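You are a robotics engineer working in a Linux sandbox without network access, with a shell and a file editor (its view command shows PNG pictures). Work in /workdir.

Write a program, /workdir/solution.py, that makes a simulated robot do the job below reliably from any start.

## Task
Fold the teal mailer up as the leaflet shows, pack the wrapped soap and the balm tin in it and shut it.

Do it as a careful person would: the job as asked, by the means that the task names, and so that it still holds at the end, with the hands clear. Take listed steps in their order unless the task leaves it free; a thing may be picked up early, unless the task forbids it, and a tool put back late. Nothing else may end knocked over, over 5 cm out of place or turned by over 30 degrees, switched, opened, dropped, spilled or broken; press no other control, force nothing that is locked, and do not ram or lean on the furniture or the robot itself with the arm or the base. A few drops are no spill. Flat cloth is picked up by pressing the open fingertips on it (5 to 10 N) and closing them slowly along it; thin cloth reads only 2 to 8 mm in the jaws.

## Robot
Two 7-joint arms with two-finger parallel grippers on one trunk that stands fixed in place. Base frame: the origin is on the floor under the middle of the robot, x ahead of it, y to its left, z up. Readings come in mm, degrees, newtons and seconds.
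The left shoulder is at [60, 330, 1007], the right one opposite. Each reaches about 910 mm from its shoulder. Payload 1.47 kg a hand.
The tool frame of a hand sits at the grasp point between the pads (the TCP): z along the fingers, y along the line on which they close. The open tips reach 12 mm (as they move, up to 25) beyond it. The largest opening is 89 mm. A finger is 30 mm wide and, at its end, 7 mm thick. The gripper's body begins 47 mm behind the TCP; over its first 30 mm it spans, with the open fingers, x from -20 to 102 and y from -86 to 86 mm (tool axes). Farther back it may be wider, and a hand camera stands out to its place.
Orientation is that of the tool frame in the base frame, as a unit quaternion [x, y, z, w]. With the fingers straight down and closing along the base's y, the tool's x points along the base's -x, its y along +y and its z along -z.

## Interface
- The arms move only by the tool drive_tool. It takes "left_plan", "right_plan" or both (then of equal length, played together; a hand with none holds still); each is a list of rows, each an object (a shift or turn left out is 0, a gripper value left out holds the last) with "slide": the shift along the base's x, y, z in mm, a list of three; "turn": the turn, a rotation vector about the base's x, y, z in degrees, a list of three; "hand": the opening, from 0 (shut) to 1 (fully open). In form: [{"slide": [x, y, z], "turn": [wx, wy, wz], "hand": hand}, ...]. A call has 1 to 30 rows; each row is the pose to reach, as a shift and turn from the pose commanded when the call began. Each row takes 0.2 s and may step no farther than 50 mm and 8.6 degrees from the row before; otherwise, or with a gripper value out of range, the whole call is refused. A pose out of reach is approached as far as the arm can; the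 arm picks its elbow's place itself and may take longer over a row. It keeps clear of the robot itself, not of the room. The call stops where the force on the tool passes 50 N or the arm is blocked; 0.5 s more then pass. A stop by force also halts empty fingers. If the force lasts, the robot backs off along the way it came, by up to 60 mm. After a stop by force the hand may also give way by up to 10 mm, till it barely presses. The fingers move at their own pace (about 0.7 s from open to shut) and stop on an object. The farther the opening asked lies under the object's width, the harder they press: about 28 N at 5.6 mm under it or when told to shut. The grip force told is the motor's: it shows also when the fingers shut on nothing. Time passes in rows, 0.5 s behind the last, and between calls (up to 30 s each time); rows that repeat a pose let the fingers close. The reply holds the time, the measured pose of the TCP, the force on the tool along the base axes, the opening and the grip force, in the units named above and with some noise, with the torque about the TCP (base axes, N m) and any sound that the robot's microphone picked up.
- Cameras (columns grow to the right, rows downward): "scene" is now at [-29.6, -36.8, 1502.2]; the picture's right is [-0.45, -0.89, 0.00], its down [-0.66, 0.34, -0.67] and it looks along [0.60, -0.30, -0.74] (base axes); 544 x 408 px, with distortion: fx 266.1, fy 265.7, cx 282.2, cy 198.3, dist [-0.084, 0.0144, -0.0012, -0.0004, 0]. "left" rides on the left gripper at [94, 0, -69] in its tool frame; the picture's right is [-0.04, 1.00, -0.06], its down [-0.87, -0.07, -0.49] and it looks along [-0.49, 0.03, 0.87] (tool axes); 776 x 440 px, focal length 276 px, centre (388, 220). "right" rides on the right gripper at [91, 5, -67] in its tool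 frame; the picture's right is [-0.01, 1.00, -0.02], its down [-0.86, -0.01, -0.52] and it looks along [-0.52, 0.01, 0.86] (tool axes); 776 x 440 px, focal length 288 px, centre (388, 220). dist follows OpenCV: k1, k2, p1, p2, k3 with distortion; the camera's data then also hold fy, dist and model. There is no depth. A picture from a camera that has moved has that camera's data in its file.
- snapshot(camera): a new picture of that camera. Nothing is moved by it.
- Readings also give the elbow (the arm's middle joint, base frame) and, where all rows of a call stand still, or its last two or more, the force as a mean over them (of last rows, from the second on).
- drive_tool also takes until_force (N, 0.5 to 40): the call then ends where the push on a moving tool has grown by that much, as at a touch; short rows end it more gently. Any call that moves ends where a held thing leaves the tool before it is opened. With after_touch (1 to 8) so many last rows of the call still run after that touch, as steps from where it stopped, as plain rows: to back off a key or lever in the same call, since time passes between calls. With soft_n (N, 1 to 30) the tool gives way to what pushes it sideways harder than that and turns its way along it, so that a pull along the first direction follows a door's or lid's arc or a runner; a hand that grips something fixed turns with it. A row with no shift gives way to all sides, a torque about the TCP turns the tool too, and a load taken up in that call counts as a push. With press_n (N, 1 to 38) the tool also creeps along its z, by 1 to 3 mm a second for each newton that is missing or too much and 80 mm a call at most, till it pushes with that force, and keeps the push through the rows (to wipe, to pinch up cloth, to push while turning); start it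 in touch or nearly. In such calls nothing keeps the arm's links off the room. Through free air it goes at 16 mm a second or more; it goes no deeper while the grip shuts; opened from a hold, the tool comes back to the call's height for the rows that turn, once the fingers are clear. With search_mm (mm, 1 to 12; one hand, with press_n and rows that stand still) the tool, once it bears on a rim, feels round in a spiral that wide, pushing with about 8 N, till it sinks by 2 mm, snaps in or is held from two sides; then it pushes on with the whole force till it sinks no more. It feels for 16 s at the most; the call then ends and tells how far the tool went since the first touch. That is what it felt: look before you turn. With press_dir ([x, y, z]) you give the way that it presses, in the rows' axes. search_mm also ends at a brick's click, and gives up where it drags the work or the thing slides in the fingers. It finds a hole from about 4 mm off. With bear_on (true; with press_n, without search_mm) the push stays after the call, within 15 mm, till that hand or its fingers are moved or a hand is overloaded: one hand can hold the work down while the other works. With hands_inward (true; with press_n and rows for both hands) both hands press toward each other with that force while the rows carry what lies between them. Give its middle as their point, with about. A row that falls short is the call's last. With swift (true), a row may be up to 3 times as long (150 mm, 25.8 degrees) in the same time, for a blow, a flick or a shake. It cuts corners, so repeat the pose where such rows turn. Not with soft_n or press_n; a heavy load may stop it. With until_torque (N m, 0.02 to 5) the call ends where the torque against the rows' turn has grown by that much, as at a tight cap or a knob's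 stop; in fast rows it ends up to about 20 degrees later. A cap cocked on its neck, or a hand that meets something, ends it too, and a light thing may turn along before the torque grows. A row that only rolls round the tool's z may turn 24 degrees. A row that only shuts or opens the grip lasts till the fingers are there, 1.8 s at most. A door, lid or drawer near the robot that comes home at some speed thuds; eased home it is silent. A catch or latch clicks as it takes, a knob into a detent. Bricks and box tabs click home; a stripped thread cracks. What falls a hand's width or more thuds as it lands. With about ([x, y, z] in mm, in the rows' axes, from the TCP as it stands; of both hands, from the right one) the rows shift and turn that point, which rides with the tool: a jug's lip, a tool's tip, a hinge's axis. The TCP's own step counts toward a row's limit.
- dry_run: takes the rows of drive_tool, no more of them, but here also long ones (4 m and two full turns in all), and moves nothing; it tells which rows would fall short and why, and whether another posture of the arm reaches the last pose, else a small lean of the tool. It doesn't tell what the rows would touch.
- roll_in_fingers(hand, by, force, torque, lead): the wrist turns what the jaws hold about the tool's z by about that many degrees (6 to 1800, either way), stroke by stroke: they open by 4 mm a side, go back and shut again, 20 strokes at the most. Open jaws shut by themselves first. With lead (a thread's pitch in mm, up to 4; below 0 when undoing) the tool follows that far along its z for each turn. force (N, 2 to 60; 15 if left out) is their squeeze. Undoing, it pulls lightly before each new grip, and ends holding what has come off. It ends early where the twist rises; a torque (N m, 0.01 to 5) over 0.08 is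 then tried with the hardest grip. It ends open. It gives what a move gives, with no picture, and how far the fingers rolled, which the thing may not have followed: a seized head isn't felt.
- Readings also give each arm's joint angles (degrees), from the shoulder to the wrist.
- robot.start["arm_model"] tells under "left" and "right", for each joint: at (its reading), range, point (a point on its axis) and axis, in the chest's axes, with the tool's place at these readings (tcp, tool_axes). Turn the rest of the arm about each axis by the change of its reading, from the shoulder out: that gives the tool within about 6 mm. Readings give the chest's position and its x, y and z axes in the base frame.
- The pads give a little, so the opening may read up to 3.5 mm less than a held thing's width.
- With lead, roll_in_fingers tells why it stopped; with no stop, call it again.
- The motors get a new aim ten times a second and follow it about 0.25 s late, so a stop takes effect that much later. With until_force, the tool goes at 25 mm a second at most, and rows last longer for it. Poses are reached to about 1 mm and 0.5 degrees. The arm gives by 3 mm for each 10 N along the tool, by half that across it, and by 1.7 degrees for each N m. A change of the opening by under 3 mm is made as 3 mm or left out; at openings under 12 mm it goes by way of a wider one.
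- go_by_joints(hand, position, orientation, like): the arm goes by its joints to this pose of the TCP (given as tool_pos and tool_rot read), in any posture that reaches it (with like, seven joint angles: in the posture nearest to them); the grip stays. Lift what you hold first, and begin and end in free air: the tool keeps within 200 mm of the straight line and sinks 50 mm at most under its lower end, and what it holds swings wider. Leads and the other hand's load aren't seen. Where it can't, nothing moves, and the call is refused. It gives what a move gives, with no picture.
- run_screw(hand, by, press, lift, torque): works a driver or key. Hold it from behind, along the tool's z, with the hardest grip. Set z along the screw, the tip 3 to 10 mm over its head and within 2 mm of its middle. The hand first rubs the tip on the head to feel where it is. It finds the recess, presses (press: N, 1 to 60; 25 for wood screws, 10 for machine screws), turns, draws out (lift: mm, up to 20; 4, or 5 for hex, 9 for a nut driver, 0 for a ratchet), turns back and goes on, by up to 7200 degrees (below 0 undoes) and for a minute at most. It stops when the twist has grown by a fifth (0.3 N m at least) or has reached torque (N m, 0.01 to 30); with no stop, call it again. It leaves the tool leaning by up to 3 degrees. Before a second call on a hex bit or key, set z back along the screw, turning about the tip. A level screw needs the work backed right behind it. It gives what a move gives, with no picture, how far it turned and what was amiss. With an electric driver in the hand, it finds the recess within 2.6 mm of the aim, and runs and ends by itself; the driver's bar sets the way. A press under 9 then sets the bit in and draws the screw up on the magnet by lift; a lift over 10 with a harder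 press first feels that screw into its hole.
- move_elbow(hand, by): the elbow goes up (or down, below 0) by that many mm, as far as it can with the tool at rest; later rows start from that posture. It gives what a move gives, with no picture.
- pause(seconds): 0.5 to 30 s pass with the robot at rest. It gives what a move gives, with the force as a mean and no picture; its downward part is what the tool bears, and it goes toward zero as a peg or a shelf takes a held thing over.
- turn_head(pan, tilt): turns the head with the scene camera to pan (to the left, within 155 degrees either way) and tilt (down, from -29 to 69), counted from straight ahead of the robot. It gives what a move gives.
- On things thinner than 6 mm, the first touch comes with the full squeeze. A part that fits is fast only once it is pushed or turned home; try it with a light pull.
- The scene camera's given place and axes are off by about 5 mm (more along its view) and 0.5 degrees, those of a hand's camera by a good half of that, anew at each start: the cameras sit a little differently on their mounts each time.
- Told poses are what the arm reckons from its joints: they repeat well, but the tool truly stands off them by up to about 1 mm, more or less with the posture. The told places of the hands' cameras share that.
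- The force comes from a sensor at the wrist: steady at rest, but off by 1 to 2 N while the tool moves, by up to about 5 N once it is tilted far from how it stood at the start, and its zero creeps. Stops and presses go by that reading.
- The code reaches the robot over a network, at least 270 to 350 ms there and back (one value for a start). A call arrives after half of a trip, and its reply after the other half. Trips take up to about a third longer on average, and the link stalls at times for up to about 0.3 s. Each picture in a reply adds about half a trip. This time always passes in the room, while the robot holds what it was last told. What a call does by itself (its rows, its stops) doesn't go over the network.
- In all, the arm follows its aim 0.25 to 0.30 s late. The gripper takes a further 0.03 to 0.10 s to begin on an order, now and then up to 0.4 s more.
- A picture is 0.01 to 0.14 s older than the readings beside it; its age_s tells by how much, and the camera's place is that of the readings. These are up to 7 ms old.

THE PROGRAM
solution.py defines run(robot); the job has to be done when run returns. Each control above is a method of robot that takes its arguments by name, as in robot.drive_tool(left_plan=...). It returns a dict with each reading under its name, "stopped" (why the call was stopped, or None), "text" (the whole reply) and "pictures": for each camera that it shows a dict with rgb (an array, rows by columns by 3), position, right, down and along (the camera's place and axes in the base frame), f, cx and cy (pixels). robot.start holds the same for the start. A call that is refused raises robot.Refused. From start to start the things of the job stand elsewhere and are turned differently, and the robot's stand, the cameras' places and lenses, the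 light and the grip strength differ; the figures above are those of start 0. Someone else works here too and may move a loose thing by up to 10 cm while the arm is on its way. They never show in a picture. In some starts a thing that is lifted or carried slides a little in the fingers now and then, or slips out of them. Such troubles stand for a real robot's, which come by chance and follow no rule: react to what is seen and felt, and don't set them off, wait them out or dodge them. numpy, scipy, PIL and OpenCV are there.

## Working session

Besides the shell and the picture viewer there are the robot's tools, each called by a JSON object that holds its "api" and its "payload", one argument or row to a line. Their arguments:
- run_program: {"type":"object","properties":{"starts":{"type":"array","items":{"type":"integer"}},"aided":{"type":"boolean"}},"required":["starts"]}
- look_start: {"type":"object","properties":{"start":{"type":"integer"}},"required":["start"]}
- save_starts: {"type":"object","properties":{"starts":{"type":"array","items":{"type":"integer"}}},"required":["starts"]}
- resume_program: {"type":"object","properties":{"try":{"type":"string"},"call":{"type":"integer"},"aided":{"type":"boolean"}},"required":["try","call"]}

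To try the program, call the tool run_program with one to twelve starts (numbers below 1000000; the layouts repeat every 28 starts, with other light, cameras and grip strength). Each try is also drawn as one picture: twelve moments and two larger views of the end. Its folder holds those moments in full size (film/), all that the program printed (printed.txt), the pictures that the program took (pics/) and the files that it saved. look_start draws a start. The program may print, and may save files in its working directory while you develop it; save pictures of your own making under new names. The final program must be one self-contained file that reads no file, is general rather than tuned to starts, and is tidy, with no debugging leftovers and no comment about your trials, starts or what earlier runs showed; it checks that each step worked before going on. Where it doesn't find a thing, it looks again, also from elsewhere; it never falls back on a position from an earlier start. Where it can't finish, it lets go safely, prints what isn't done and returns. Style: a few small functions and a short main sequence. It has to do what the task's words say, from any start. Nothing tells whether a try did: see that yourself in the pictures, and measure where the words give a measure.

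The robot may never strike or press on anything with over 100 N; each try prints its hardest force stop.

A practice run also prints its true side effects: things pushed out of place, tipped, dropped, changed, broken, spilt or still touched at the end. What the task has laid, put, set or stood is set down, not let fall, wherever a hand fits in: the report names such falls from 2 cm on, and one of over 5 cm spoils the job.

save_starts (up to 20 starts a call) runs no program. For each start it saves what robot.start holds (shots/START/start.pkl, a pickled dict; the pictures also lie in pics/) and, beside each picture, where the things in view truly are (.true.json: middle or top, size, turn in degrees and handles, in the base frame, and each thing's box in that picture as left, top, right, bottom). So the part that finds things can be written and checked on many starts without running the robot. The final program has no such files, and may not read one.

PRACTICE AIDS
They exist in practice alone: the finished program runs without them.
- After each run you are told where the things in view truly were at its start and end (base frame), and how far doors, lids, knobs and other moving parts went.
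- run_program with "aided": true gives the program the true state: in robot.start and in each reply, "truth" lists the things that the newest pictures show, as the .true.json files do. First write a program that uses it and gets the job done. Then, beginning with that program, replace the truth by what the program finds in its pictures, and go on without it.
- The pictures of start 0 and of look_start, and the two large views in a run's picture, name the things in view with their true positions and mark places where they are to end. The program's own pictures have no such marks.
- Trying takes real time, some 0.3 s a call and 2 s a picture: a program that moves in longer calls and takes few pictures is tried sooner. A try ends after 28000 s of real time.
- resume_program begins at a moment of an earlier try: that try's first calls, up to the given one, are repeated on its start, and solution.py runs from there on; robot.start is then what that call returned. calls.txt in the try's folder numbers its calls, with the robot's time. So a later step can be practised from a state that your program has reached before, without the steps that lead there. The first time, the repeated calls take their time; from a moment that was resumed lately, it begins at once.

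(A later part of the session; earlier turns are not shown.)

```bash
cd /workdir && cat dev/f4_arms.py
```

```text
# ---------------------------------------------------------------- the arms
# A hand's pose is seven numbers: the point between the fingertips (x, y, z), the heading of the
# side that carries the camera, the lean of the hand towards x and towards y, and the opening.

WIDEST = 88.8
OUTWARD, BACKWARD, FORWARD = 0, 90, 270  # where the camera stands, in the mailer's frame
DOWN = [0, 0, -1]


def tip_reach(opening):
    """How far the fingertips reach beyond the TCP."""
    return np.sqrt(55 ** 2 - (opening / 2 - 8.95) ** 2) - 30


def tool_pose(pose):
    axes = turn(-pose[5], pose[4], 0) @ turn(0, 0, pose[3]) @ turn(180, 0, 0)
    return pose[:3] - axes[:, 2] * tip_reach(pose[6]), axes


def raised(pose, by):
    return pose + (0, 0, by, 0, 0, 0, 0)


def opened(pose, opening):
    return np.r_[pose[:6], opening]


class Chain:
    """The joints of one arm."""

    def __init__(self, start, side):
        model, chest = start['arm_model'][HAND[side]], np.array(start['chest position'])
        self.side, self.rest, self.limits = side, np.array(model['at']), np.array(model['range'])
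        self.points, self.axes = chest + model['point'], unit(np.array(model['axis']))
        self.tcp, self.tool_axes = chest + model['tcp'], np.array(model['tool_axes']).T

    def forward(self, joints):
        """The tool's place and axes, and each joint's place and axis."""
        rotation, shift, points, axes = np.eye(3), np.zeros(3), [], []
        for point, axis, angle in zip(self.points, self.axes, joints - self.rest):
            points.append(rotation @ point + shift)
            axes.append(rotation @ axis)
            bend = turn(*axis * angle)
            rotation, shift = rotation @ bend, shift + rotation @ (point - bend @ point)
        return rotation @ self.tcp + shift, rotation @ self.tool_axes, np.array(points), np.array(axes)

    def solve(self, pose):
        """Joint angles for a pose, with the elbow up, and by how much they miss it."""
        place, tool_axes = tool_pose(pose)
        bearing = heading(place - self.points[0])
        joints = np.array([self.side * bearing, 10, 0, 110, 0, 60, self.side * (bearing - pose[3])])
        for tidying in [0.3] * 30 + [0] * 8:
            tcp, now, points, axes = self.forward(joints)
            miss = np.r_[(place - tcp) / 300, Rotation.from_matrix(tool_axes @ now.T).as_rotvec()]
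            slopes = np.vstack([np.cross(axes, tcp - points).T / 300, axes.T])
            change = slopes.T @ np.linalg.solve(slopes @ slopes.T + 1e-3 * np.eye(6), miss)
            twist = np.radians(joints) * (0, 0, 1, 0, 0.3, 0, 0.05)
            change -= tidying * (twist - np.linalg.pinv(slopes) @ slopes @ twist)
            joints = np.clip(joints + np.degrees(change) / max(1, np.abs(change).max() / 0.4),
                             self.limits[:, 0] + (2, 2, 2, 33, 2, 2, 2), self.limits[:, 1] - 2)
        return joints, 300 * np.linalg.norm(miss)


class Hand:
    """One hand: the pose last commanded, what it holds, and its moves."""

    def __init__(self, cell, side):
        self.cell, self.side, self.name = cell, side, HAND[side]
        self.chain = Chain(cell.robot.start, side)
        self.shoulder = self.chain.points[0]
        self.holding = None
        self.pose = np.r_[0, 0, 0, self.bearing(self.read('tool_pos')), 0, 0, self.read('opening')]
        self.sync()

    def read(self, name):
        return np.array(self.cell.reply[f'{self.name}_{name}'], float)

    def bearing(self, point):
        return heading(point - self.shoulder)

    def reach(self, point):
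        return np.linalg.norm((point - self.shoulder)[:2])

    def sync(self, turned=True):
        """Takes the measured pose for the commanded one, as after a stop or a press."""
        if turned:
            axes = Rotation.from_quat(self.read('tool_rot')).as_matrix()
            lean = -unit(axes[:2, 2]) * np.degrees(np.arcsin(np.linalg.norm(axes[:2, 2])))
            camera = wrapped(heading(turn(lean[1], -lean[0], 0) @ axes[:, 0]), self.pose[3])
            self.pose = np.r_[self.pose[:3], camera, lean, self.pose[6]]
        self.pose = self.pose + np.r_[self.read('tool_pos') - tool_pose(self.pose)[0], 0, 0, 0, 0]

    def at(self, x, y, z, camera, lean=(0, 0), opening=0):
        """A pose given in the mailer's frame, as for the right hand."""
        mailer = self.cell.mailer
        axes = turn(0, 0, mailer['yaw']) * (self.side, 1, 1)
        camera = mailer['yaw'] + 90 + self.side * (camera - 90)
        return np.r_[mailer.origin + axes @ (x, y, z), camera, axes[:2, :2] @ lean, opening]

    def tips(self):
        """Where the fingertips are, in the mailer's frame, as for the right hand."""
        along = Rotation.from_quat(self.read('tool_rot')).apply([0, 0, tip_reach(self.read('opening'))])
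        return self.cell.mailer.local(self.read('tool_pos') + along) * (self.side, 1, 1)

    def force(self):
        return self.read('ft_force') @ turn(0, 0, self.cell.mailer['yaw']) * (self.side, 1, 1)

    def go(self, *poses, **options):
        return self.cell.drive({self: poses}, **options)

    def stay(self, rows, **options):
        self.go(*[self.pose] * rows, **options)

    def grip(self, opening):
        self.go(*[opened(self.pose, opening)] * 4)
        return self.read('opening')

    def touch(self, depth, force=3):
        """Goes down gently; tells whether it met something."""
        return self.go(raised(self.pose, -depth), step=1, until_force=force)

    def rise(self, height):
        self.go(raised(self.pose, max(0, self.cell.mailer['z'] + height - self.pose[2])))
        self.sync()

    def travel(self, pose, height):
        """Goes up, over and down to a pose in free air."""
        if self.pose[2] < self.cell.mailer['z'] + height - 5:
            self.rise(height)
        above = raised(pose, max(0, self.cell.mailer['z'] + height - pose[2]))
        self.go(above, above, pose, pose)
        self.sync()

    def swing(self, pose):
        """Goes to a pose by the joints, which also brings the elbow up; the grip stays."""
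        pose = opened(pose, self.pose[6])
        place, axes = tool_pose(pose)
        self.cell.reply = self.cell.robot.go_by_joints(
            hand=self.name, position=place.tolist(), orientation=Rotation.from_matrix(axes).as_quat().tolist(),
            like=self.chain.solve(pose)[0].tolist())
        self.pose = pose
        self.sync()
        if self.cell.reply['stopped']:
            raise Failed(self.cell.reply['stopped'])

    def park(self, camera=None):
        """Goes to wait beside the box, and turns the camera there if asked."""
        pose = self.at(175, -30, 165 - self.cell.lift, camera or 0)
        self.travel(np.r_[pose[:3], self.pose[3], 0, 0, self.pose[6] if self.holding else 0], 110 - self.cell.lift)
        if camera is not None:
            self.swing(pose)


def rows_along(paths, step):
    """Cuts the hands' paths into rows short enough for drive_tool."""
    rows = [np.array([hand.pose for hand in paths])]
    for poses in zip(*paths.values()):
        start, change = rows[-1], np.array(poses) - rows[-1]
        shifts = np.linalg.norm(change[:, :3], axis=1) / step
        turns = (np.abs(change[:, 3]) + np.linalg.norm(change[:, 4:6], axis=1)) / 8
        count = int(np.ceil(max(1, *shifts, *turns)))
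        rows += [start + change * (i + 1) / count for i in range(count)]
    return np.array(rows[1:])


def plan_for(hand, poses):
    """The rows of drive_tool that take a hand through these poses."""
    start, start_axes = tool_pose(hand.pose)
    plan = []
    for before, pose in zip([hand.pose, *poses], poses):
        place, axes = tool_pose(pose)
        plan.append({'slide': (place - start).tolist(),
                     'turn': Rotation.from_matrix(axes @ start_axes.T).as_rotvec(degrees=True).tolist()})
        if abs(pose[6] - before[6]) > 1e-6:
            plan[-1]['hand'] = float(np.clip(pose[6] / WIDEST, 0, 1))
    return plan


class Cell:
    """The robot together with what it knows of the table and the mailer."""

    def __init__(self, robot):
        self.robot, self.reply = robot, robot.start
        self.mailer, self.table = Mailer(), Table()
        self.hands = {side: Hand(self, side) for side in HAND}
        self.shoulders = {side: hand.shoulder for side, hand in self.hands.items()}
        self.lead = RIGHT
        self.lift = 0
        self.clicks = 0

    def drive(self, paths, step=30, **options):
        """Takes one hand or both through lists of poses; tells whether a touch ended the move."""
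        rows = rows_along(paths, step)
        while len(rows):
            plans = {f'{hand.name}_plan': plan_for(hand, rows[:30, i]) for i, hand in enumerate(paths)}
            self.reply = self.robot.drive_tool(**plans, **options)
            stopped, text = self.reply['stopped'], self.reply['text']
            self.clicks += sum(line.count('click') for line in text.splitlines() if line.startswith('heard'))
            for hand, pose in zip(paths, rows[:30][-1]):
                hand.pose = pose
                if stopped or 'press_n' in options:
                    hand.sync(turned=False)
            if not stopped:
                rows = rows[30:]
            elif 'left the tool' in stopped and not any(hand.holding for hand in paths):
                rows = rows[min(len(rows) - 1, int(re.search(r'in row (\d+)', text).group(1))):]
                for hand in paths:
                    hand.pose = opened(hand.pose, hand.read('opening'))
                rows = rows_along(dict(zip(paths, rows.swapaxes(0, 1))), step)
            elif 'until_force' in options and 'left the tool' not in stopped:
                return True
            else:
                raise Failed(stopped)
        return False

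    def wait(self, seconds):
        self.reply = self.robot.pause(seconds=seconds)

    def view(self, camera):
        return View(camera, self.robot.snapshot(camera=camera)['pictures'][camera])

    def look(self, *creases):
        """Finds the mailer again. Each crease comes with the angles that it may have by now."""
        mailer = self.mailer
        views = [self.view('scene')] + [self.view(hand.name) for hand in self.hands.values() if hand.holding != 'down']
        for name, angles in creases:
            mailer.expect(name, angles[0], 8)
        for name, angles in creases:
            mailer.gauge(views, name, angles)
        for name in PANELS:
            if name != 'floor' and mailer.doubt(name) > 0.02:
                mailer.expect(name, mailer[name], max(3, mailer.doubt(name)))
        for name, doubt in (('x', 10), ('y', 10), ('yaw', 4)):
            mailer.expect(name, mailer[name], doubt)
        before = dict(mailer.state), mailer.spread.copy()
        if not mailer.fit(views):
            mailer.state, mailer.spread = before
            mailer.search(views, mailer['yaw'] + np.arange(-48, 49, 12))
            if not mailer.fit(views):
                raise Failed('the mailer is not where or how it should be')
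        return views
```

```bash
cd /workdir && cat dev/f5_fold.py
```

```text
# ---------------------------------------------------------------- laying the flat card ready

def standby_pose(hand, from_wall=150):
    """A place above the hand's side of the flat card, from which its camera looks down on it."""
    mailer, table = hand.cell.mailer, hand.cell.table
    point = mailer.origin + turn(0, 0, mailer['yaw']) @ PIVOT + table.axes @ (0, -240 * hand.side, 170)
    point += table.axes[:, 1] * max(0, from_wall - table.inside(point)[1])
    point += table.axes[:, 0] * (np.clip(hand.reach(point), 450, 590) - hand.reach(point))
    return np.r_[point, hand.bearing(point), 0, 0, 0]


def look_at_table(cell):
    views = cell.look()
    cell.table.survey(views, cell.mailer)
    cell.table.spot_goods(views, cell.mailer)


def find_card(cell):
    """Finds the flat card, turning the head if need be, and maps the table around it."""
    views = [View(camera, picture) for camera, picture in cell.robot.start['pictures'].items()]
    for pan in (0, -40, 40, None):
        cell.mailer = Mailer()
        cell.mailer.search(views, np.arange(-270, 90, 12))
        if cell.mailer.fit(views):
            cell.table.survey(views, cell.mailer)
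            cell.table.spot_goods(views, cell.mailer)
            return True
        if pan is not None:
            cell.robot.turn_head(pan=pan, tilt=52)
            views = [cell.view(camera) for camera in ('scene', 'left', 'right')]
    return False


def calibrate(cell):
    """Looks again with both hands turned round and feels the card, which tells the cameras' errors."""
    left, right = cell.hands[LEFT], cell.hands[RIGHT]
    away = cell.table.axes[:, 1] * max(0, 220 - cell.table.inside(right.pose[:3])[1])
    unwind = np.clip(right.bearing(right.pose[:3]) - right.pose[3], -30, 30)
    cell.drive({left: [opened(left.pose, 0)], right: [opened(right.pose + np.r_[away, unwind, 0, 0, 0], 0)]})
    left.swing(standby_pose(left))
    right.swing(standby_pose(right, from_wall=260))
    look_at_table(cell)
    hand = cell.hands[int(leading_side(cell.mailer.origin))]
    cell.hands[-hand.side].travel(standby_pose(cell.hands[-hand.side]), 170)
    hand.travel(np.r_[cell.mailer.origin + (0, 0, 18), hand.bearing(cell.mailer.origin), 0, 0, 0], 100)
    felt = hand.touch(32)
    if felt:
        hand.stay(4, press_n=3, press_dir=DOWN)
        cell.mailer.measure('z', cell.mailer['z'] + hand.tips()[2] - THICK, 0.3)
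    hand.travel(standby_pose(hand), 100)
    look_at_table(cell)
    return felt


def slide_poses(hand, way):
    """The poses of a hand whose open fingertips ride on the side flap on its own side of the card."""
    flap = hand.side * np.sign(-sin(way[len(way) // 2, 2]) or 1)
    points = np.c_[way[:, :2] + 122 * flap * np.c_[cos(way[:, 2]), sin(way[:, 2])], [hand.cell.mailer['z']] * len(way)]
    middle = len(way) // 2
    cameras = way[:, 2] - way[middle, 2] + wrapped(way[middle, 2], hand.bearing(points[middle]) + 20 * hand.side, 180)
    return np.c_[points, cameras, [(0, 0, WIDEST)] * len(way)]


def slide_stroke(cell, way):
    hand = min(cell.hands.values(), key=lambda hand: max(abs(hand.reach(pose[:3]) - 500) for pose in slide_poses(hand, way)))
    poses = slide_poses(hand, way)
    cell.hands[-hand.side].travel(standby_pose(cell.hands[-hand.side]), 170)
    hand.travel(np.r_[raised(poses[0], 110)[:3], hand.pose[3:6], WIDEST], 110)
    hand.swing(raised(poses[0], 110))
    hand.travel(raised(poses[0], 10), 10)
    hand.touch(14)
    hand.stay(4, press_n=14, press_dir=DOWN, bear_on=True)
    hand.go(*(hand.pose + poses - poses[0]), press_n=14, press_dir=DOWN, bear_on=True)
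    hand.rise(110)
    cell.mailer.state.update(zip(('x', 'y', 'yaw'), way[-1]))
    hand.swing(np.r_[hand.pose[:3], hand.bearing(hand.pose[:3]), 0, 0, 0])
    hand.travel(standby_pose(hand), 110)


def lay_ready(cell):
    """Slides the flat card, stroke by stroke, to where both hands can work on it."""
    for _ in range(10):
        way = plan_slide(cell.table, cell.mailer, cell.shoulders)
        if np.linalg.norm(way[-1, :2] - way[0, :2]) < 13 and abs(way[-1, 2] - way[0, 2]) < 5:
            cell.lead = int(leading_side(cell.mailer.origin))
            return True
        slide_stroke(cell, ndimage.uniform_filter1d(np.r_[way[:1], way[:20], way[:20][-1:]], 3, 0, mode='nearest'))
        cell.table.spot_goods(cell.look(), cell.mailer)
    return False


# ---------------------------------------------------------------- holding the work

def hold_down(hand, x, y, camera, lean):
    """Pins the card to the table with the shut fingers."""
    hand.park(camera)
    hand.travel(hand.at(x, y, 18, camera, lean), 100)
    if not hand.touch(22):
        raise Failed('no card under the holding hand')
    hand.holding = 'down'
    hand.stay(10, press_n=32, press_dir=DOWN, bear_on=True, soft_n=2)
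    hand.stay(3, press_n=32, press_dir=DOWN, bear_on=True)


def hold_ears(hand):
    """Pinches the tips of the two ears on its side."""
    if hand.holding == 'ears':
        return

    def at(x, z, opening):
        return hand.at(x, 1 - (z - 20) * sin(5), z, FORWARD, (0, -5), opening)

    hand.park(FORWARD)
    hand.travel(at(97, 70, 21), 110)
    hand.go(at(97, 26, 21), at(94, 26, 17), *[at(91, 26, 12)] * 2, at(90, 20, 12), *[at(90, 20, 0)] * 4, step=6)
    hand.holding = 'ears'
    if not 1.5 < hand.read('opening') < 6:
        raise Failed('the ears are not between the fingers')


def hold_upright(hand):
    """Sets a fingertip on each ear and draws them in, down and together, so that both walls stand upright."""
    def at(x, z, opening):
        return hand.at(x, -1, z, OUTWARD, opening=opening)

    hand.travel(at(99, 66, 50), 120)
    if not hand.touch(16):
        raise Failed('no ears under the holding hand')
    hand.go(at(98, 56, 50), at(92, 54, 46), at(90, 50, 37), at(90, 44, 24), *[at(90, 39, 13)] * 2, step=1.2)
    hand.holding = 'down'
    hand.go(at(90, 45, 20), step=1.2)
    hand.stay(6, press_n=9, press_dir=DOWN, bear_on=True)
    if not 42 < hand.tips()[2] < 53:
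        raise Failed('the walls do not come upright')


def hold_wall(hand, y, z):
    """Grips the finished side wall."""
    if hand.holding == 'wall':
        return

    def at(height, opening):
        return hand.at(89.5, y - (height - z) * sin(8), height, FORWARD, (0, -8), opening)

    hand.park(FORWARD)
    hand.travel(at(80, 30), 100)
    hand.go(at(z, 30), step=6, until_force=8)
    hand.holding = 'wall'
    if not 6 < hand.grip(0) < 14:
        raise Failed('the side wall is not between the fingers')


def carry(hand, lift, shift=(0, 0), yaw=0):
    """Moves the box that this hand grips: to a height above the table, and by a shift and a turn."""
    cell, mailer = hand.cell, hand.cell.mailer
    change = np.r_[shift, lift - cell.lift]
    point = mailer.origin + change + turn(0, 0, yaw) @ (hand.pose[:3] - mailer.origin)
    hand.go(np.r_[point, hand.pose[3] + yaw, turn(0, 0, yaw)[:2, :2] @ hand.pose[4:6], hand.pose[6]], step=6)
    for name, by in zip(('x', 'y', 'z', 'yaw'), (*change, yaw)):
        mailer.state[name] += by
    cell.lift = lift


def let_go(hand):
    """Ends whatever hold the hand has, with the work standing on the table, and withdraws."""
    if hand.holding in ('ears', 'wall'):
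        if hand.cell.lift:
            carry(hand, 0)
        hand.holding = None
        hand.grip(22)
    elif hand.holding in (SOAP, TIN):
        hand.holding = None
        if hand.read('opening') > hand.pose[6] + 3:
            hand.go(raised(hand.pose, 3 - hand.tips()[2]), step=2, until_force=4)
        hand.grip(hand.read('opening') + 10)
    hand.holding = None
    hand.park()


# ---------------------------------------------------------------- folding the tray

class Flap:
    """Pushes the front (end=-1) or back (end=1) wall round its crease, with the fingers' narrow sides."""

    def __init__(self, hand, end, x, lean=15, opening=0):
        self.hand, self.end, self.x, self.lean, self.opening = hand, end, x, lean, opening
        self.length, self.camera = (153, 72) if end > 0 else (58.2, FORWARD)

    def at(self, out, z, twist=-4, leaning=1):
        return self.hand.at(self.x, self.end * (HALF_WIDTH + 15 + out), z, self.camera + self.end * twist,
                            (self.lean * leaning, 0), self.opening)

    def pushing(self, angle, overlap, preload=0):
        """The fingertips reach by overlap past the flap's edge, and are aimed by preload into it."""
        if angle <= 90:
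            out, z = self.length * cos(angle), self.length * sin(angle) - overlap
        else:
            out, z = (self.length - overlap) * cos(angle), (self.length - overlap) * sin(angle)
        return self.at(out + THICK / 2 * sin(angle) - preload, z + THICK / 2 * (1 - cos(angle)))

    def swing(self, start, end, overlap):
        self.hand.go(*[self.pushing(angle, overlap, 2) for angle in np.arange(end, start - 1, -3)[::-1]])

    def pry(self, force, angle):
        """Raises the flat flap. One finger presses on its edge and lifts it a little by friction;
        the other, which has stayed on the table, then takes it over."""
        hand, inward = self.hand, self.at(0, 0) - self.at(1, 0)
        hand.travel(self.at(self.length + 9, 6, 4, 0), 6)
        hand.touch(12, force=2)
        hand.go(hand.pose, hand.pose + inward * (8 + 0.4 * force), step=1, press_n=3, press_dir=DOWN, bear_on=True)
        lift = [self.at(self.length, 6 * share, 4, share) for share in np.linspace(0, 1, 10)]
        change = [self.at(self.length, 6, twist) for twist in range(4, -5, -2)]
        push = [self.pushing(np.degrees(np.arcsin(z / self.length)), z / 22, np.interp(z, (15, 45), (0, -2)))
                for z in np.linspace(8, self.length * sin(angle), 30)]
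        for poses in (lift, change, push):
            missing = force - self.end * hand.force()[1]
            hand.go(*(hand.pose + inward * np.clip(0.5 * missing, 0, 3) + poses - poses[0]))
        hand.cell.wait(3)
        hand.go(*[self.pushing(a, 10, -8) for a in np.linspace(angle, 20, 4)], self.at(self.length + 12, 10), step=25)
        hand.sync()


def fold_front(cell, lead):
    holder, worker = cell.hands[lead], cell.hands[-lead]
    worker.park(FORWARD)
    hold_down(holder, 35, 0, BACKWARD, (22, 12))
    cell.look()
    flap = Flap(worker, -1, 22, lean=0)
    worker.travel(flap.at(72, 6), 90)
    if cell.mailer['front'] < 15:
        Flap(worker, -1, -33, opening=22).pry(11, 55)
    worker.go(flap.at(70, 6))
    flap.swing(15, 90, 8)
    flap.swing(93, 140, 12)
    cell.wait(8)
    worker.go(flap.at(3, 50), flap.at(45, 50), step=10)
    worker.park()
    let_go(holder)
    cell.look(('front', (82, 60, 35, 5)))
    return cell.mailer['front'] > 70


def raise_back(cell, lead):
    """Lifts the back wall with the lid on it half way, by the far edge of a wing."""
    holder, worker = cell.hands[-lead], cell.hands[lead]
    worker.park(75)
    hold_down(holder, 15, 15, 255, (15, -10))
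    cell.look()
    flap = Flap(worker, 1, 104)
    worker.go(worker.at(170, 225, 90, 75), flap.at(165, 40), flap.at(165, 6))
    if cell.mailer['back'] < 8:
        Flap(worker, 1, 104, opening=22).pry(7, 45)
    flap.swing(10, 88, 16)
    cell.wait(3)
    worker.go(*[flap.pushing(a, 16) for a in range(80, 39, -10)], worker.at(190, 220, 110, 75), step=25)
    worker.park()
    cell.look(('back', (40, 20, 5, 60, 80)), ('lid', (4,)))
    let_go(holder)
    return cell.mailer['back'] > 25


def fold_back(cell, lead):
    holder, worker = cell.hands[-lead], cell.hands[lead]
    worker.park(75)
    hold_down(holder, 185, 0, 240, (12, -4))
    cell.look()
    flap = Flap(worker, 1, 104)
    worker.go(worker.at(190, 215, 80, 75), flap.at(160, 50))
    worker.sync()
    flap.swing(36, 145, 32)
    cell.wait(8)
    worker.go(*[flap.pushing(a, 32) for a in range(140, 59, -10)], worker.at(190, 140, 110, 75), step=25)
    worker.park()
    cell.look(('back', (81, 60, 38)))
    return cell.mailer['back'] > 70


def fold_ear(hand, end):
    """Pushes the back (end=1) or front (end=-1) ear well past square, so that it stays turned in."""
    camera, lean = (-15, (28, -26)) if end > 0 else (OUTWARD, (15, 0))

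    def at(x, y, z=30):
        return hand.at(x, end * y, z, camera, lean)

    hand.go(at(172, 88, 70), at(156, 88), at(136, 88))
    hand.sync()
    hand.go(at(136, 70), at(133, 52), at(121, 37), at(105, 26), step=7)
    hand.go(at(88, 23), at(80, 26), at(75, 29), step=4)
    hand.cell.wait(5)
    hand.go(at(95, 15), at(140, 10, 38), at(175, 10, 75), step=20)


def hold_aloft(cell, side):
    """Lifts the box by the ears of one side, and turns it to face the robot."""
    holder, mailer = cell.hands[side], cell.mailer
    if holder.holding != 'ears':
        let_go(cell.hands[-side])
        holder.park(FORWARD)
        cell.look()
        hold_ears(holder)
    nearest = min(hand.reach(mailer.origin) for hand in cell.hands.values())
    shift = turn(0, 0, mailer['yaw']) @ (0, np.clip(470 - nearest, 0, 60), 0)
    carry(holder, 42)
    carry(holder, 42, shift[:2], facing_yaw(mailer.origin + shift, cell.shoulders) - mailer['yaw'])


def fold_ears(cell, side, aloft):
    holder, worker = cell.hands[-side], cell.hands[side]
    if aloft:
        hold_aloft(cell, -side)
    elif holder.holding != 'down':
        hold_down(holder, 185, 0, 240, (12, -4))
    worker.park(OUTWARD)
    cell.look()
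    fold_ear(worker, 1)
    fold_ear(worker, -1)
    ears = [('back ear', side), ('front ear', side)]
    cell.look(*[(ear, (80, 45, 5)) for ear in ears])
    worker.park()
    return min(cell.mailer[ear] for ear in ears) > 60


def raise_side(cell, side):
    """Bends the outer wall up; the box is held aloft so that a finger gets under the flap."""
    worker = cell.hands[side]
    hold_aloft(cell, -side)
    worker.park(255)
    cell.look()

    def at(angle, radius, overlap):
        return worker.at(HALF_LENGTH + 15 + radius * cos(angle), -8, radius * sin(angle) - overlap, 255)

    worker.travel(at(0, 135, 10), 75)
    worker.go(at(0, 119, 10), step=2)
    worker.go(*[at(a, 118, np.interp(a, (0, 45, 90), (10, 12, 18))) for a in range(2, 107, 2)])
    cell.wait(6)
    worker.go(*[at(a, 125, 18) for a in range(100, 39, -10)], at(40, 145, 0), step=25)
    worker.park()
    cell.look((('outer', side), (49, 25, 0)), (('top', side), (17,)), (('inner', side), (1,)))
    return cell.mailer['outer', side] > 35


def at_side_wall(hand, x, z, opening):
    return hand.at(x, -8 - z * sin(4), z, FORWARD, (0, -4), opening)


def stand_outer_wall(hand):
    """Pushes the outer wall upright with the back of a finger."""
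    first = np.clip(hand.cell.mailer['outer', hand.side] - 8, 8, 35)
    arc = [at_side_wall(hand, HALF_LENGTH + 14 + 122 * cos(a), 120 * sin(a) - 14, 0) for a in np.linspace(first, 85, 14)]
    hand.go(at_side_wall(hand, 240, 140, 0), at_side_wall(hand, 245, 120 * sin(first), 0), *arc[:1])
    hand.sync()
    hand.go(*arc, *[at_side_wall(hand, 125, 106, 45)] * 3, step=10)


def roll_inner_wall(hand, holder):
    """Tips the inner wall over the ears with the same finger, then pinches it down against them."""
    at = partial(at_side_wall, hand)

    def on_inner_wall(angle):
        top = min(90, 0.65 * angle)
        return (HALF_LENGTH - 7 * sin(top) - 38 * sin(angle) + THICK / 2 * cos(angle),
                61 + 7 * cos(top) + 38 * cos(angle) + THICK / 2 * sin(angle))

    hand.go(*[at(x + 29, z, 45) for x, z in map(on_inner_wall, range(0, 91, 15))], step=5)
    closing = [at((x + 97) / 2, z, 97 - x) for x, z in map(on_inner_wall, range(105, 151, 15))]
    hand.go(*closing[:2], step=4)
    if holder.holding == 'down':  # rocking the front and back wall lets the wall's top drop in between them
        sway = holder.at(0, 2.5, 0, 0) - holder.at(0, 0, 0, 0)
        holder.go(holder.pose + sway, holder.pose - sway, holder.pose, step=0.6, press_n=9, press_dir=DOWN, bear_on=True)
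    hand.go(*closing[2:], step=4)
    if hand.force()[2] < 9:
        hand.go(at(82, 10, 31), at(84, 10, 24), at(86, 10, 17), at(88, 10, 10), *[at(89, 10, 0)] * 3, step=3)
    if not 7 < hand.read('opening') < 14:
        hand.grip(hand.read('opening') + 25)
        raise Failed('the inner wall does not lie against the ears')
    hand.go(*[at(89.5, 10, 12.5)] * 3)
    hand.go(*[at(89.5, 10, 26)] * 3, at(89.5, 75, 26))
    hand.go(*[at(87, 75, 0)] * 3, at(87, 70, 0))


def lock_side(cell, side, other_done):
    """Rolls the inner wall in and presses on its top till the tabs click into the floor."""
    holder, worker = cell.hands[-side], cell.hands[side]
    clear_hands(cell)
    holder.park(FORWARD if other_done else OUTWARD)
    worker.park(FORWARD)
    cell.look()
    if other_done:
        hold_wall(holder, -8, 25)
    else:
        hold_upright(holder)
    cell.look((('outer', side), (45, 25, 10)))
    stand_outer_wall(worker)
    cell.clicks = 0
    roll_inner_wall(worker, holder)
    if worker.touch(14):
        worker.stay(6, press_n=8, press_dir=DOWN, bear_on=True)
        worker.stay(6, press_n=16, press_dir=DOWN)
    worker.park()
    if cell.clicks < 2:
        return False
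    for panel in ('front', 'back', *[(name, side) for name in ('front ear', 'back ear', 'outer', 'top', 'inner')]):
        cell.mailer.expect(panel, 90, 0.01)
    return True
```

```bash
cd /workdir && cat dev/f6_pack.py dev/f7_run.py dev/f9_debug.py; cat mk.py lg.sh
```

```text
# ---------------------------------------------------------------- packing

def hand_outline(pose):
    """Points on the outside of a hand, slab by slab from the fingertips to the wrist."""
    jaw = pose[6] / 2
    slabs = [(-15, 15, jaw + 7, 0), (-15, 15, jaw + 13, 12), (-20, 20, jaw + 34, 55), (78, 105, 25, 78),
             (30, 105, 25, 112), (-37, 37, 50, 105), (-60, 0, 12, 145), (-40, 40, 40, 200), (-45, 45, 45, 300)]
    points = [grid(np.linspace(x0, x1, 5), np.linspace(-y, y, 7), -behind) for x0, x1, y, behind in slabs]
    return pose[:3] + np.reshape(points, (-1, 3)) @ tool_pose(pose)[1].T


def clearance(cell, pose, name):
    """How far a hand that takes this item keeps from tall things, from the box and from the other item."""
    def from_block(places, half_size):
        return np.linalg.norm((np.abs(places) - half_size).clip(0), axis=1).min()

    points = hand_outline(pose)
    local = cell.mailer.local(points)
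    return min(cell.table.room(points).min(), from_block(local, (95, 58, 62)), from_block(local - (0, 55, 0), (132, 5, 222)),
               *[2 * from_block((points - item.centre) @ turn(0, 0, item.heading or 0), (item.length / 2, item.width / 2, 2))
                 for other, item in cell.table.goods.items() if other != name])


def best_pose(hand, name, poses, room=14):
    """Of these poses at an item, the reachable one that leaves most room for least lean, or None."""
    gaps = np.array([clearance(hand.cell, pose, name) for pose in poses])
    costs = [0.4 * np.hypot(*pose[4:6]) + 0.02 * abs(pose[3] - hand.bearing(pose[:3]) - 90) for pose in poses]
    for index in np.argsort(costs - gaps.clip(0, 30)):
        if gaps[index] > room and all(hand.chain.solve(raised(poses[index], by))[1] < 3 for by in (0, 160)):
            return poses[index]
    return None


def grasps(hand, item):
    """The ways to grip an item across its width, leaning towards the camera."""
    headings = np.arange(0, 360, 20) if item.heading is None else item.heading + np.array([0, 180])
    return np.array([(*item.centre[:2], hand.cell.mailer['z'] + 2 + 15 * sin(lean), camera,
                      lean * cos(camera), lean * sin(camera), item.width + 16)
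                     for camera in wrapped(headings, hand.bearing(item.centre)) for lean in (9, 20)])


def in_box(cell, name):
    return (np.abs(cell.mailer.local(cell.table.goods[name].centre)[:2]) < (70, 40)).all()


def spot_item(hand, name):
    """Tells whether the hand's camera sees an item, and notes its place."""
    cell = hand.cell
    return name in cell.table.spot_goods([cell.view(hand.name)], cell.mailer)


def search_item(hand, name):
    """Looks for an item from beside the box, turning the hand's camera round till it is seen."""
    cell = hand.cell
    for camera in (None, 90, 30, 150, 210, FORWARD):
        hand.park(camera)
        if name in cell.table.spot_goods(cell.look(), cell.mailer):
            return
    raise Failed(f'the {name} is not to be seen')


def come_down(hand, name, pose):
    """Goes to just above a pose at an item in stages, looking at each whether it still lies there."""
    if pose is None:
        raise Failed(f'no room for the hand at the {name}')
    goods = hand.cell.table.goods
    hand.park(pose[3] - hand.cell.mailer['yaw'])
    hand.travel(raised(pose, 160), 160)
    for height in (70, 22):
        before = goods[name]
        seen = spot_item(hand, name)
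        shift = goods[name].centre - before.centre
        turned = 0 if before.heading is None else wrapped(goods[name].heading - before.heading, period=180)
        if not seen or np.linalg.norm(shift) > 15 or abs(turned) > 15:
            raise Failed(f'the {name} is not where it was')
        pose = pose + np.r_[shift, turned, 0, 0, 0]
        hand.go(raised(pose, height), raised(pose, height))
    return pose


def draw_out(hand, name):
    """Drags an item that can't be gripped where it lies to where it can, with the fingertips on its top."""
    table = hand.cell.table
    item = table.goods[name]

    def helps(shift):
        moved = item._replace(centre=item.centre + shift)
        return table.inside(moved.centre).min() > 45 and best_pose(hand, name, grasps(hand, moved), room=24) is not None

    for distance in (50, 90, 130):
        ways = [way for way in range(0, 360, 20) if helps(turn(0, 0, way) @ (distance, 0, 0))]
        pose = best_pose(hand, name, [
            np.r_[item.centre, wrapped(way + across, hand.bearing(item.centre)), lean * cos(way), lean * sin(way), 0]
            for way, across, lean in itertools.product(ways, (90, -90), (10, 25, 40))])
        if pose is not None:
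            break
    pose = come_down(hand, name, pose)
    if hand.touch(30, force=2):
        pull = np.r_[(distance + 15) * unit(pose[4:6]), np.zeros(5)]
        hand.go(*[hand.pose] * 4, hand.pose + pull, step=6, press_n=5, press_dir=DOWN)
    hand.rise(160)


def pick_up(hand, name):
    goods = hand.cell.table.goods
    pose = come_down(hand, name, best_pose(hand, name, grasps(hand, goods[name])))
    if hand.go(pose, step=3, until_force=6) and hand.pose[2] > pose[2] + 4:
        raise Failed(f'a finger landed on the {name}')
    hand.holding = name
    if abs(hand.grip(goods[name].width - 9) - goods[name].width) > 6:
        raise Failed(f'the {name} is not between the fingers')


def set_down(hand, end):
    """Lays what the hand holds into one end of the box, clear of where the wing and the tuck flap go."""
    width, lean, nod = hand.read('opening'), 11 + 4 * end, min(np.hypot(*hand.pose[4:6]), 13)
    x, z = 64 + 3.5 * end - width / 2, hand.tips()[2] + THICK + width / 2 * sin(lean)

    def at(inward, y, height):
        return hand.at(end * (x - inward), y, height, FORWARD, (-end * lean, -nod), hand.pose[6])

    hand.rise(160)
    hand.park(FORWARD)
    hand.go(at(14, -10, 100), at(12, 0, 75), step=20)
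    hand.sync()
    if not hand.go(at(0, 4, z + 9), step=4, until_force=8):
        hand.touch(14)
    if hand.tips()[2] > z + 12:
        hand.rise(100)
        hand.go(hand.at(180, -20, 100, FORWARD, (0, -nod), hand.pose[6]))
        raise Failed(f'the {hand.holding} does not reach the floor of the box')
    hand.holding = None
    hand.grip(width + 7)
    hand.go(at(14, 0, 80), at(14, -10, 100), step=15)


def pack(cell, name, end):
    hand = cell.hands[RIGHT]
    clear_hands(cell)
    cell.hands[LEFT].park(FORWARD)
    cell.hands[LEFT].travel(cell.hands[LEFT].at(250, -20, 200, FORWARD), 165)
    search_item(hand, name)
    if not in_box(cell, name):
        if best_pose(hand, name, grasps(hand, cell.table.goods[name])) is None:
            draw_out(hand, name)
            search_item(hand, name)
        pick_up(hand, name)
        set_down(hand, end)
    hand.travel(hand.at(0, -5, 115, FORWARD, opening=WIDEST), 110)
    return spot_item(hand, name) and in_box(cell, name)


# ---------------------------------------------------------------- shutting the lid

def on_lid(lid, tuck, along):
    """The Y and z of a point that lies so far along the tuck flap, for these angles of the two creases."""
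    return np.array([HALF_WIDTH - LID * sin(lid) - along * sin(lid + tuck),
                     WALL + THICK / 2 + LID * cos(lid) + along * cos(lid + tuck)])


def fold_wing(cell, side):
    """Pushes a wing of the upright lid well past square, so that it stays turned in."""
    holder, worker = cell.hands[-side], cell.hands[side]

    def at(x, y, z=103):
        return worker.at(x, y, z, 250, (15, -8))

    clear_hands(cell)
    worker.park(250)
    cell.look()
    hold_wall(holder, -33, 42)
    cell.look()
    worker.go(at(170, 0, 120), at(170, 95), at(120, 92))
    worker.sync()
    worker.go(at(124, 60), at(124, 38), at(110, 15), at(90, 0), at(75, 1), at(65, 5), at(59, 9), step=5)
    cell.wait(6)
    worker.go(at(75, 0), at(110, -15), at(130, -15, 130), step=15)
    worker.park()
    cell.look((('wing', side), (78, 45, 5)))
    return cell.mailer['wing', side] > 60


def fold_tuck(cell, side):
    """Presses on the tuck flap's edge: the lid leans on its wings, and the flap folds under."""
    hand = cell.hands[side]

    def at(lid, tuck, along, ahead=0):
        return hand.at(15, *on_lid(lid, tuck, along) - (ahead, 0), FORWARD)

    clear_hands(cell)
    hand.park(FORWARD)
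    cell.look()
    start = cell.mailer['lid']
    hand.travel(at(start, 0, TUCK + 10), 232)
    hand.touch(17)
    hand.go(*[at(lid, 0, 51) for lid in np.linspace(start, 26, 12)], *[at(26, tuck, 51) for tuck in range(5, 61, 5)])
    hand.go(*[at(lid, tuck, 36, 15) for lid, tuck in ((24, 80), (22, 95), (20, 110), (18, 120), (16, 130))], step=3)
    cell.wait(5)
    hand.go(*[at(18, tuck, 38, 15) for tuck in range(120, 59, -15)], *[hand.at(x, -50, 190, FORWARD) for x in (15, 150)])
    for each in cell.hands.values():
        each.park(OUTWARD)
    cell.look(('lid', (12,)), ('tuck', (72, 40, 5)))
    return cell.mailer['tuck'] > 55


def lower_lid(cell):
    """Squeezes both wings in, near their roots, and draws the lid down by them till they are inside."""
    hands = cell.hands.values()

    def at(hand, lid, x):
        return hand.at(x + 15, HALF_WIDTH - 6 - 85 * sin(lid), 59 + 85 * cos(lid), -8, (4, 0))

    for hand in hands:
        hand.park(OUTWARD)
    cell.look()
    start = cell.mailer['lid']
    cell.drive({hand: [at(hand, start, 125), at(hand, start, 95)] for hand in hands})
    cell.drive({hand: [at(hand, start, 82.5)] for hand in hands}, step=2)
    angles = [start] * 4 + list(np.linspace(start, 85, 22))
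    cell.drive({hand: [at(hand, lid, 82.5) for lid in angles] for hand in hands}, press_n=10, hands_inward=True,
               about=((cell.hands[LEFT].pose - cell.hands[RIGHT].pose)[:3] / 2).tolist())
    cell.wait(6)
    cell.drive({hand: [hand.pose + at(hand, 0, 28) - at(hand, 0, 0)] for hand in hands}, step=3)
    for hand in hands:
        hand.sync()
        hand.park()
    cell.look(('lid', (45, 28, 12)))
    return cell.mailer['lid'] > 37


def tuck_in(cell, side):
    """One fingertip pushes the lid down while the other steers the tuck flap in behind the front wall."""
    hand = cell.hands[side]

    def at(rear, front, z):
        opening = (rear - front) / cos(10)
        return hand.at(0, (rear + front) / 2, z - opening / 2 * sin(10), OUTWARD, (0, -10), opening)

    hand.travel(at(11, -76, 178), 175)
    hand.go(at(11, -76, 125))
    hand.go(at(11, -76, 95), at(13, -58, 92), at(15, -41, 88), at(15, -41, 82), at(15, -44, 73), step=2)
    hand.go(*[at(15, -64, 78)] * 2, at(11, -72, 178))
    hand.park()
    cell.look(('lid', (73, 45, 25)), ('tuck', (102, 75)))
    return cell.mailer['lid'] > 58


def press_shut(cell, side):
    hand = cell.hands[side]
    way = [hand.at(0, *on_lid(lid, 0, -12) + (7, 2), OUTWARD) for lid in (56, 65, 75, 82, 92)]
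    hand.travel(way[0], 130)
    hand.go(*way, step=3, until_force=10)
    hand.stay(15, press_n=12, press_dir=DOWN, bear_on=True)
    home = hand.tips()[2] < 63
    cell.wait(8)
    hand.park()
    cell.wait(3)
    cell.look(('lid', (90, 75, 50)), ('tuck', (90, 60)))
    return home and cell.mailer['lid'] > 84


# ---------------------------------------------------------------- the job

def clear_hands(cell):
    """Takes the working hand out of the way first, then the holding one."""
    for hand in sorted(cell.hands.values(), key=lambda hand: hand.holding is not None):
        let_go(hand)


def attempt(cell, step, *arguments):
    """Runs a step until its own check passes, three times at the most."""
    for _ in range(3):
        try:
            if step(cell, *arguments):
                return True
            clear_hands(cell)
        except (Failed, cell.robot.Refused) as trouble:
            print(f'{step.__name__}: {trouble}')
            clear_hands(cell)
    return False


def steps(cell):
    yield 'find the mailer', find_card
    yield 'measure the table', calibrate
    yield 'lay the card ready', lay_ready
    lead = cell.lead
    yield 'fold the front wall', fold_front, lead
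    yield 'raise the back wall', raise_back, lead
    yield 'fold the back wall', fold_back, lead
    for side in (lead, -lead):
        yield f'turn in the {HAND[side]} ears', fold_ears, side, side != lead
    for side in (-lead, lead):
        yield f'raise the {HAND[side]} outer wall', raise_side, side
    for side in (lead, -lead):
        yield f'lock the {HAND[side]} inner wall', lock_side, side, side != lead
    for name, end in ((SOAP, LEFT), (TIN, RIGHT)):
        yield f'pack the {name}', pack, name, end
    for side in HAND:
        yield f'fold the {HAND[side]} wing', fold_wing, side
    yield 'fold the tuck flap', fold_tuck, lead
    yield 'lower the lid', lower_lid
    yield 'tuck the flap in', tuck_in, lead
    yield 'press the lid shut', press_shut, lead


def run(robot):
    cell = Cell(robot)
    for what, step, *arguments in steps(cell):
        if not attempt(cell, step, *arguments):
            print(f'Not done: could not {what}, so the mailer is not packed and shut.')
            return
    print('The mailer is folded, packed and shut.')


# ================================================================ DEV ONLY
import pickle, sys, traceback, base64, zlib
LOG = open('log.txt', 'w'); TRUTH = {}; FRESH = set(); CALLS = [0]; CELL = [None]
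def log(*a, show=False):
    s = ' '.join(str(x) for x in a).replace(', ', ','); LOG.write(s + '\n'); LOG.flush()
    if show: print(s)
def r1(v, n=1): return (np.round(v, n) + 0.0).tolist() if n else np.round(v).astype(int).tolist()
def note(r):
    FRESH.clear(); tr = r.get('truth') or []
    for t in (tr.get('things', []) if isinstance(tr, dict) else tr): TRUTH[t['name']] = t; FRESH.add(t['name'])
SAID = {}
def angles(every=False):
    ab = lambda n: ''.join(w[0] for w in n.split()[2:])
    if every: return ' '.join(f"{ab(n)}={t['now']:.0f}" for n, t in sorted(TRUTH.items()) if 'now' in t and n.startswith('teal') and abs(t['now']) > 2)
    new = {n: TRUTH[n]['now'] for n in sorted(FRESH) if 'now' in TRUTH[n] and n.startswith('teal') and abs(TRUTH[n]['now'] - SAID.get(n, 0)) >= 2}
    SAID.update(new); return ' '.join(f'{ab(n)}={v:.0f}' for n, v in new.items())
TN = {'front': 'front wall', 'back': 'back wall', 'lid': 'lid', 'tuck': 'tuck flap', 'outer': 'outer wall', 'top': 'wall top', 'inner': 'inner wall', 'wing': 'lid wing'}
def wrong():
    m = CELL[0].mailer; out = []
    for k in PANELS:
        n = 'teal mailer ' + (TN.get(k, k) if isinstance(k, str) else HAND[k[1]] + ' ' + TN.get(k[0], k[0]))
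        if n in FRESH and abs(TRUTH[n]['now'] - m[k]) > 7: out.append(f"{''.join(w[0] for w in n.split()[2:])}:{m[k]:.0f}/{TRUTH[n]['now']:.0f}")
    return ' '.join(out)
def off():
    if 'teal mailer' not in FRESH: return ''
    t = TRUTH['teal mailer']; m = CELL[0].mailer
    return f"D{r1(m.local(np.array(t['centre']) - (0, 0, 1.5)), 0)} {wrapped(t['yaw'] - m['yaw']):.0f}" + (f" t{t['tilt']:.0f}" if t['tilt'] else '')
class Spy:
    def __init__(s, robot): s.r = robot; s.start = robot.start; s.Refused = robot.Refused; note(robot.start)
    def __getattr__(s, name):
        def call(**kw):
            r = getattr(s.r, name)(**kw); CALLS[0] += 1; note(r); c = CELL[0]
            if name == 'snapshot' or c is None: return r
            c.reply = r
            fs = [f for f in traceback.extract_stack() if f.name not in ('call', 'drive', 'go', 'stay', 'wait')]
            where = '/'.join(f'{f.name}:{f.lineno}' if i else f.name for i, f in enumerate(fs[-2:]))
            odd = [l for l in r['text'].split('\n') if not l.startswith(('left_', 'right_', 'chest', 'head', 'clock', 'left joints', 'right joints', 'stops so far', 'hardest press')) and 'changed by as much' not in l and 'push stays' not in l] + [l for l in r['text'].split('\n') if l.startswith('heard')]
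            hs = [h for h in c.hands.values() if h.name + '_plan' in kw or kw.get('hand') == h.name]
            log(f"#{CALLS[0]} {r['clock']:.0f}s {where}", *[f"{h.name[0]}{r1(h.tips())} F{r1(h.force())} o{h.read('opening'):.0f} q{r1(h.read('joint angles'), 0)}" for h in hs], *[f'H{r1(h.force(), 0)}' for h in c.hands.values() if h.holding and h not in hs or name == 'pause' and np.linalg.norm(h.force()) > 1.5], angles(), off())
            if odd and 'went by' not in odd[0]: log(f'  !#{CALLS[0]} {where}', ' | '.join(dict.fromkeys(odd))[:170], show=not odd[0].startswith('heard: click'))
            return r
        return call
_look = Cell.look
def look(self, *creases):
    pickle.dump((self.mailer.state, self.mailer.spread, creases, {h.name: h.holding for h in self.hands.values()}), open(f'look{CALLS[0]:03d}.pkl', 'wb'))
    n = CALLS[0]
    try:
        views = None; views = _look(self, *creases); return views
    finally:
        m = self.mailer
        log(f'  look{n}', r1([m['x'], m['y'], m['z'], m['yaw']]), wrong(), f'c{m.conflict(views):.2f}' if views else 'LOST', '|', angles(), off())
Cell.look = look
_view = Cell.view
def view(self, camera):
    old = set(FRESH) if camera != 'scene' else set(); v = _view(self, camera); FRESH.update(old); return v
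Cell.view = view
def run(robot):
    spy = Spy(robot); first = 0
    if SAVED:
        S = pickle.loads(zlib.decompress(base64.b64decode(SAVED))); first = S['index']; CALLS[0] = S['calls']
        spy.start = {**S['start'], **spy.pause(seconds=0.5)}
    cell = CELL[0] = Cell(spy)
    if SAVED:
        cell.mailer.state, cell.mailer.spread = S['mailer']; cell.lift = S['lift']; cell.lead = S.get('lead')
        cell.table.__dict__.update(S['table']); t = cell.table; t.big = cKDTree(t.spots[ndimage.binary_opening(~t.bare & (t.inside(t.spots).min(0) > 20), np.ones((27, 27)))][:, :2]); cell.table.goods = {n: Item(*i) for n, i in S['goods'].items()}
        for k, h in cell.hands.items(): h.pose, h.holding = S['hands'][k]
    if SAVED and not any(h.holding for h in cell.hands.values()): cell.look()
    if 'experiment' in globals() and not experiment(cell): return
    for i, (what, step, *arguments) in enumerate(steps(cell)):
        if i < first: continue
        pickle.dump(dict(index=i, calls=CALLS[0], start={k: spy.start[k] for k in ('arm_model', 'chest position')}, mailer=(cell.mailer.state, cell.mailer.spread), lift=cell.lift, lead=getattr(cell, 'lead', None),
                         table={k: v for k, v in cell.table.__dict__.items() if k not in ('spots', 'goods', 'big')}, goods={n: tuple(v) for n, v in cell.table.goods.items()},
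                         hands={k: (h.pose, h.holding) for k, h in cell.hands.items()}), open(f'step{i}.pkl', 'wb'))
        if i >= LAST: break
        log(f'== {i} {what} call {CALLS[0]}')
        def checked(*a):
            ok = step(*a)
            if not ok: log(f'CHECK FAILED {i} {what} #{CALLS[0]}', angles(True), off(), show=True)
            return ok
        checked.__name__ = f'{i} {step.__name__}'
        if STRICT:
            try: ok = checked(cell, *arguments)
            except (Failed, robot.Refused) as e: log(f'FAILED {i} {what} #{CALLS[0]}', str(e)[:150], show=True); ok = False
        else: ok = attempt(cell, checked, *arguments)
        if not ok: break
    else: i = 'ALL'
    log('END', i, f'#{CALLS[0]}', angles(True), off(), show=True)
# usage: mk.py [final] [last=N] [strict=0] [from=RUN:STEP]
import sys,glob,pickle,zlib,base64
o=dict(a.split('=') for a in sys.argv[1:] if '=' in a)
s=''.join(open(f).read() for f in sorted(glob.glob('/workdir/dev/f[1-8]_*.py')))
if 'final' not in sys.argv:
    saved=''
    if 'from' in o:
        r,i=o['from'].split(':'); f=glob.glob(f'/workdir/runs/{r}*/step{i}.pkl')[0]; b=open(f,'rb').read()
        saved=base64.b64encode(zlib.compress(b)).decode(); print('resume',f.split('/')[-2],'call',pickle.loads(b)['calls'])
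    s+=open('/workdir/dev/f9_debug.py').read()+f"LAST={o.get('last',99)}; STRICT={o.get('strict',1)}; SAVED={saved!r}\n"
    if 'exp' in o: s+=open(o['exp']).read()
compile(s,'solution','exec'); open('/workdir/solution.py','w').write(s); print(s.count('\n'),'lines')
#!/bin/bash
# lg.sh RUN [from-step] [q]
for d in /workdir/runs/$1*; do echo $(basename $d); if [ -n "$2" ]; then sed -n "/^== $2 /,\$p" $d/log.txt; else cat $d/log.txt; fi | if [ -z "$3" ]; then sed 's/ q\[[^]]*\]//g'; else cat; fi | sed 's/ [0-9]*s [a-z_]*\// /' | grep -v -e '^#[0-9]* travel:' -e '^#[0-9]* rise:' -e '^#[0-9]* swing:6' | cut -c1-175; done
```

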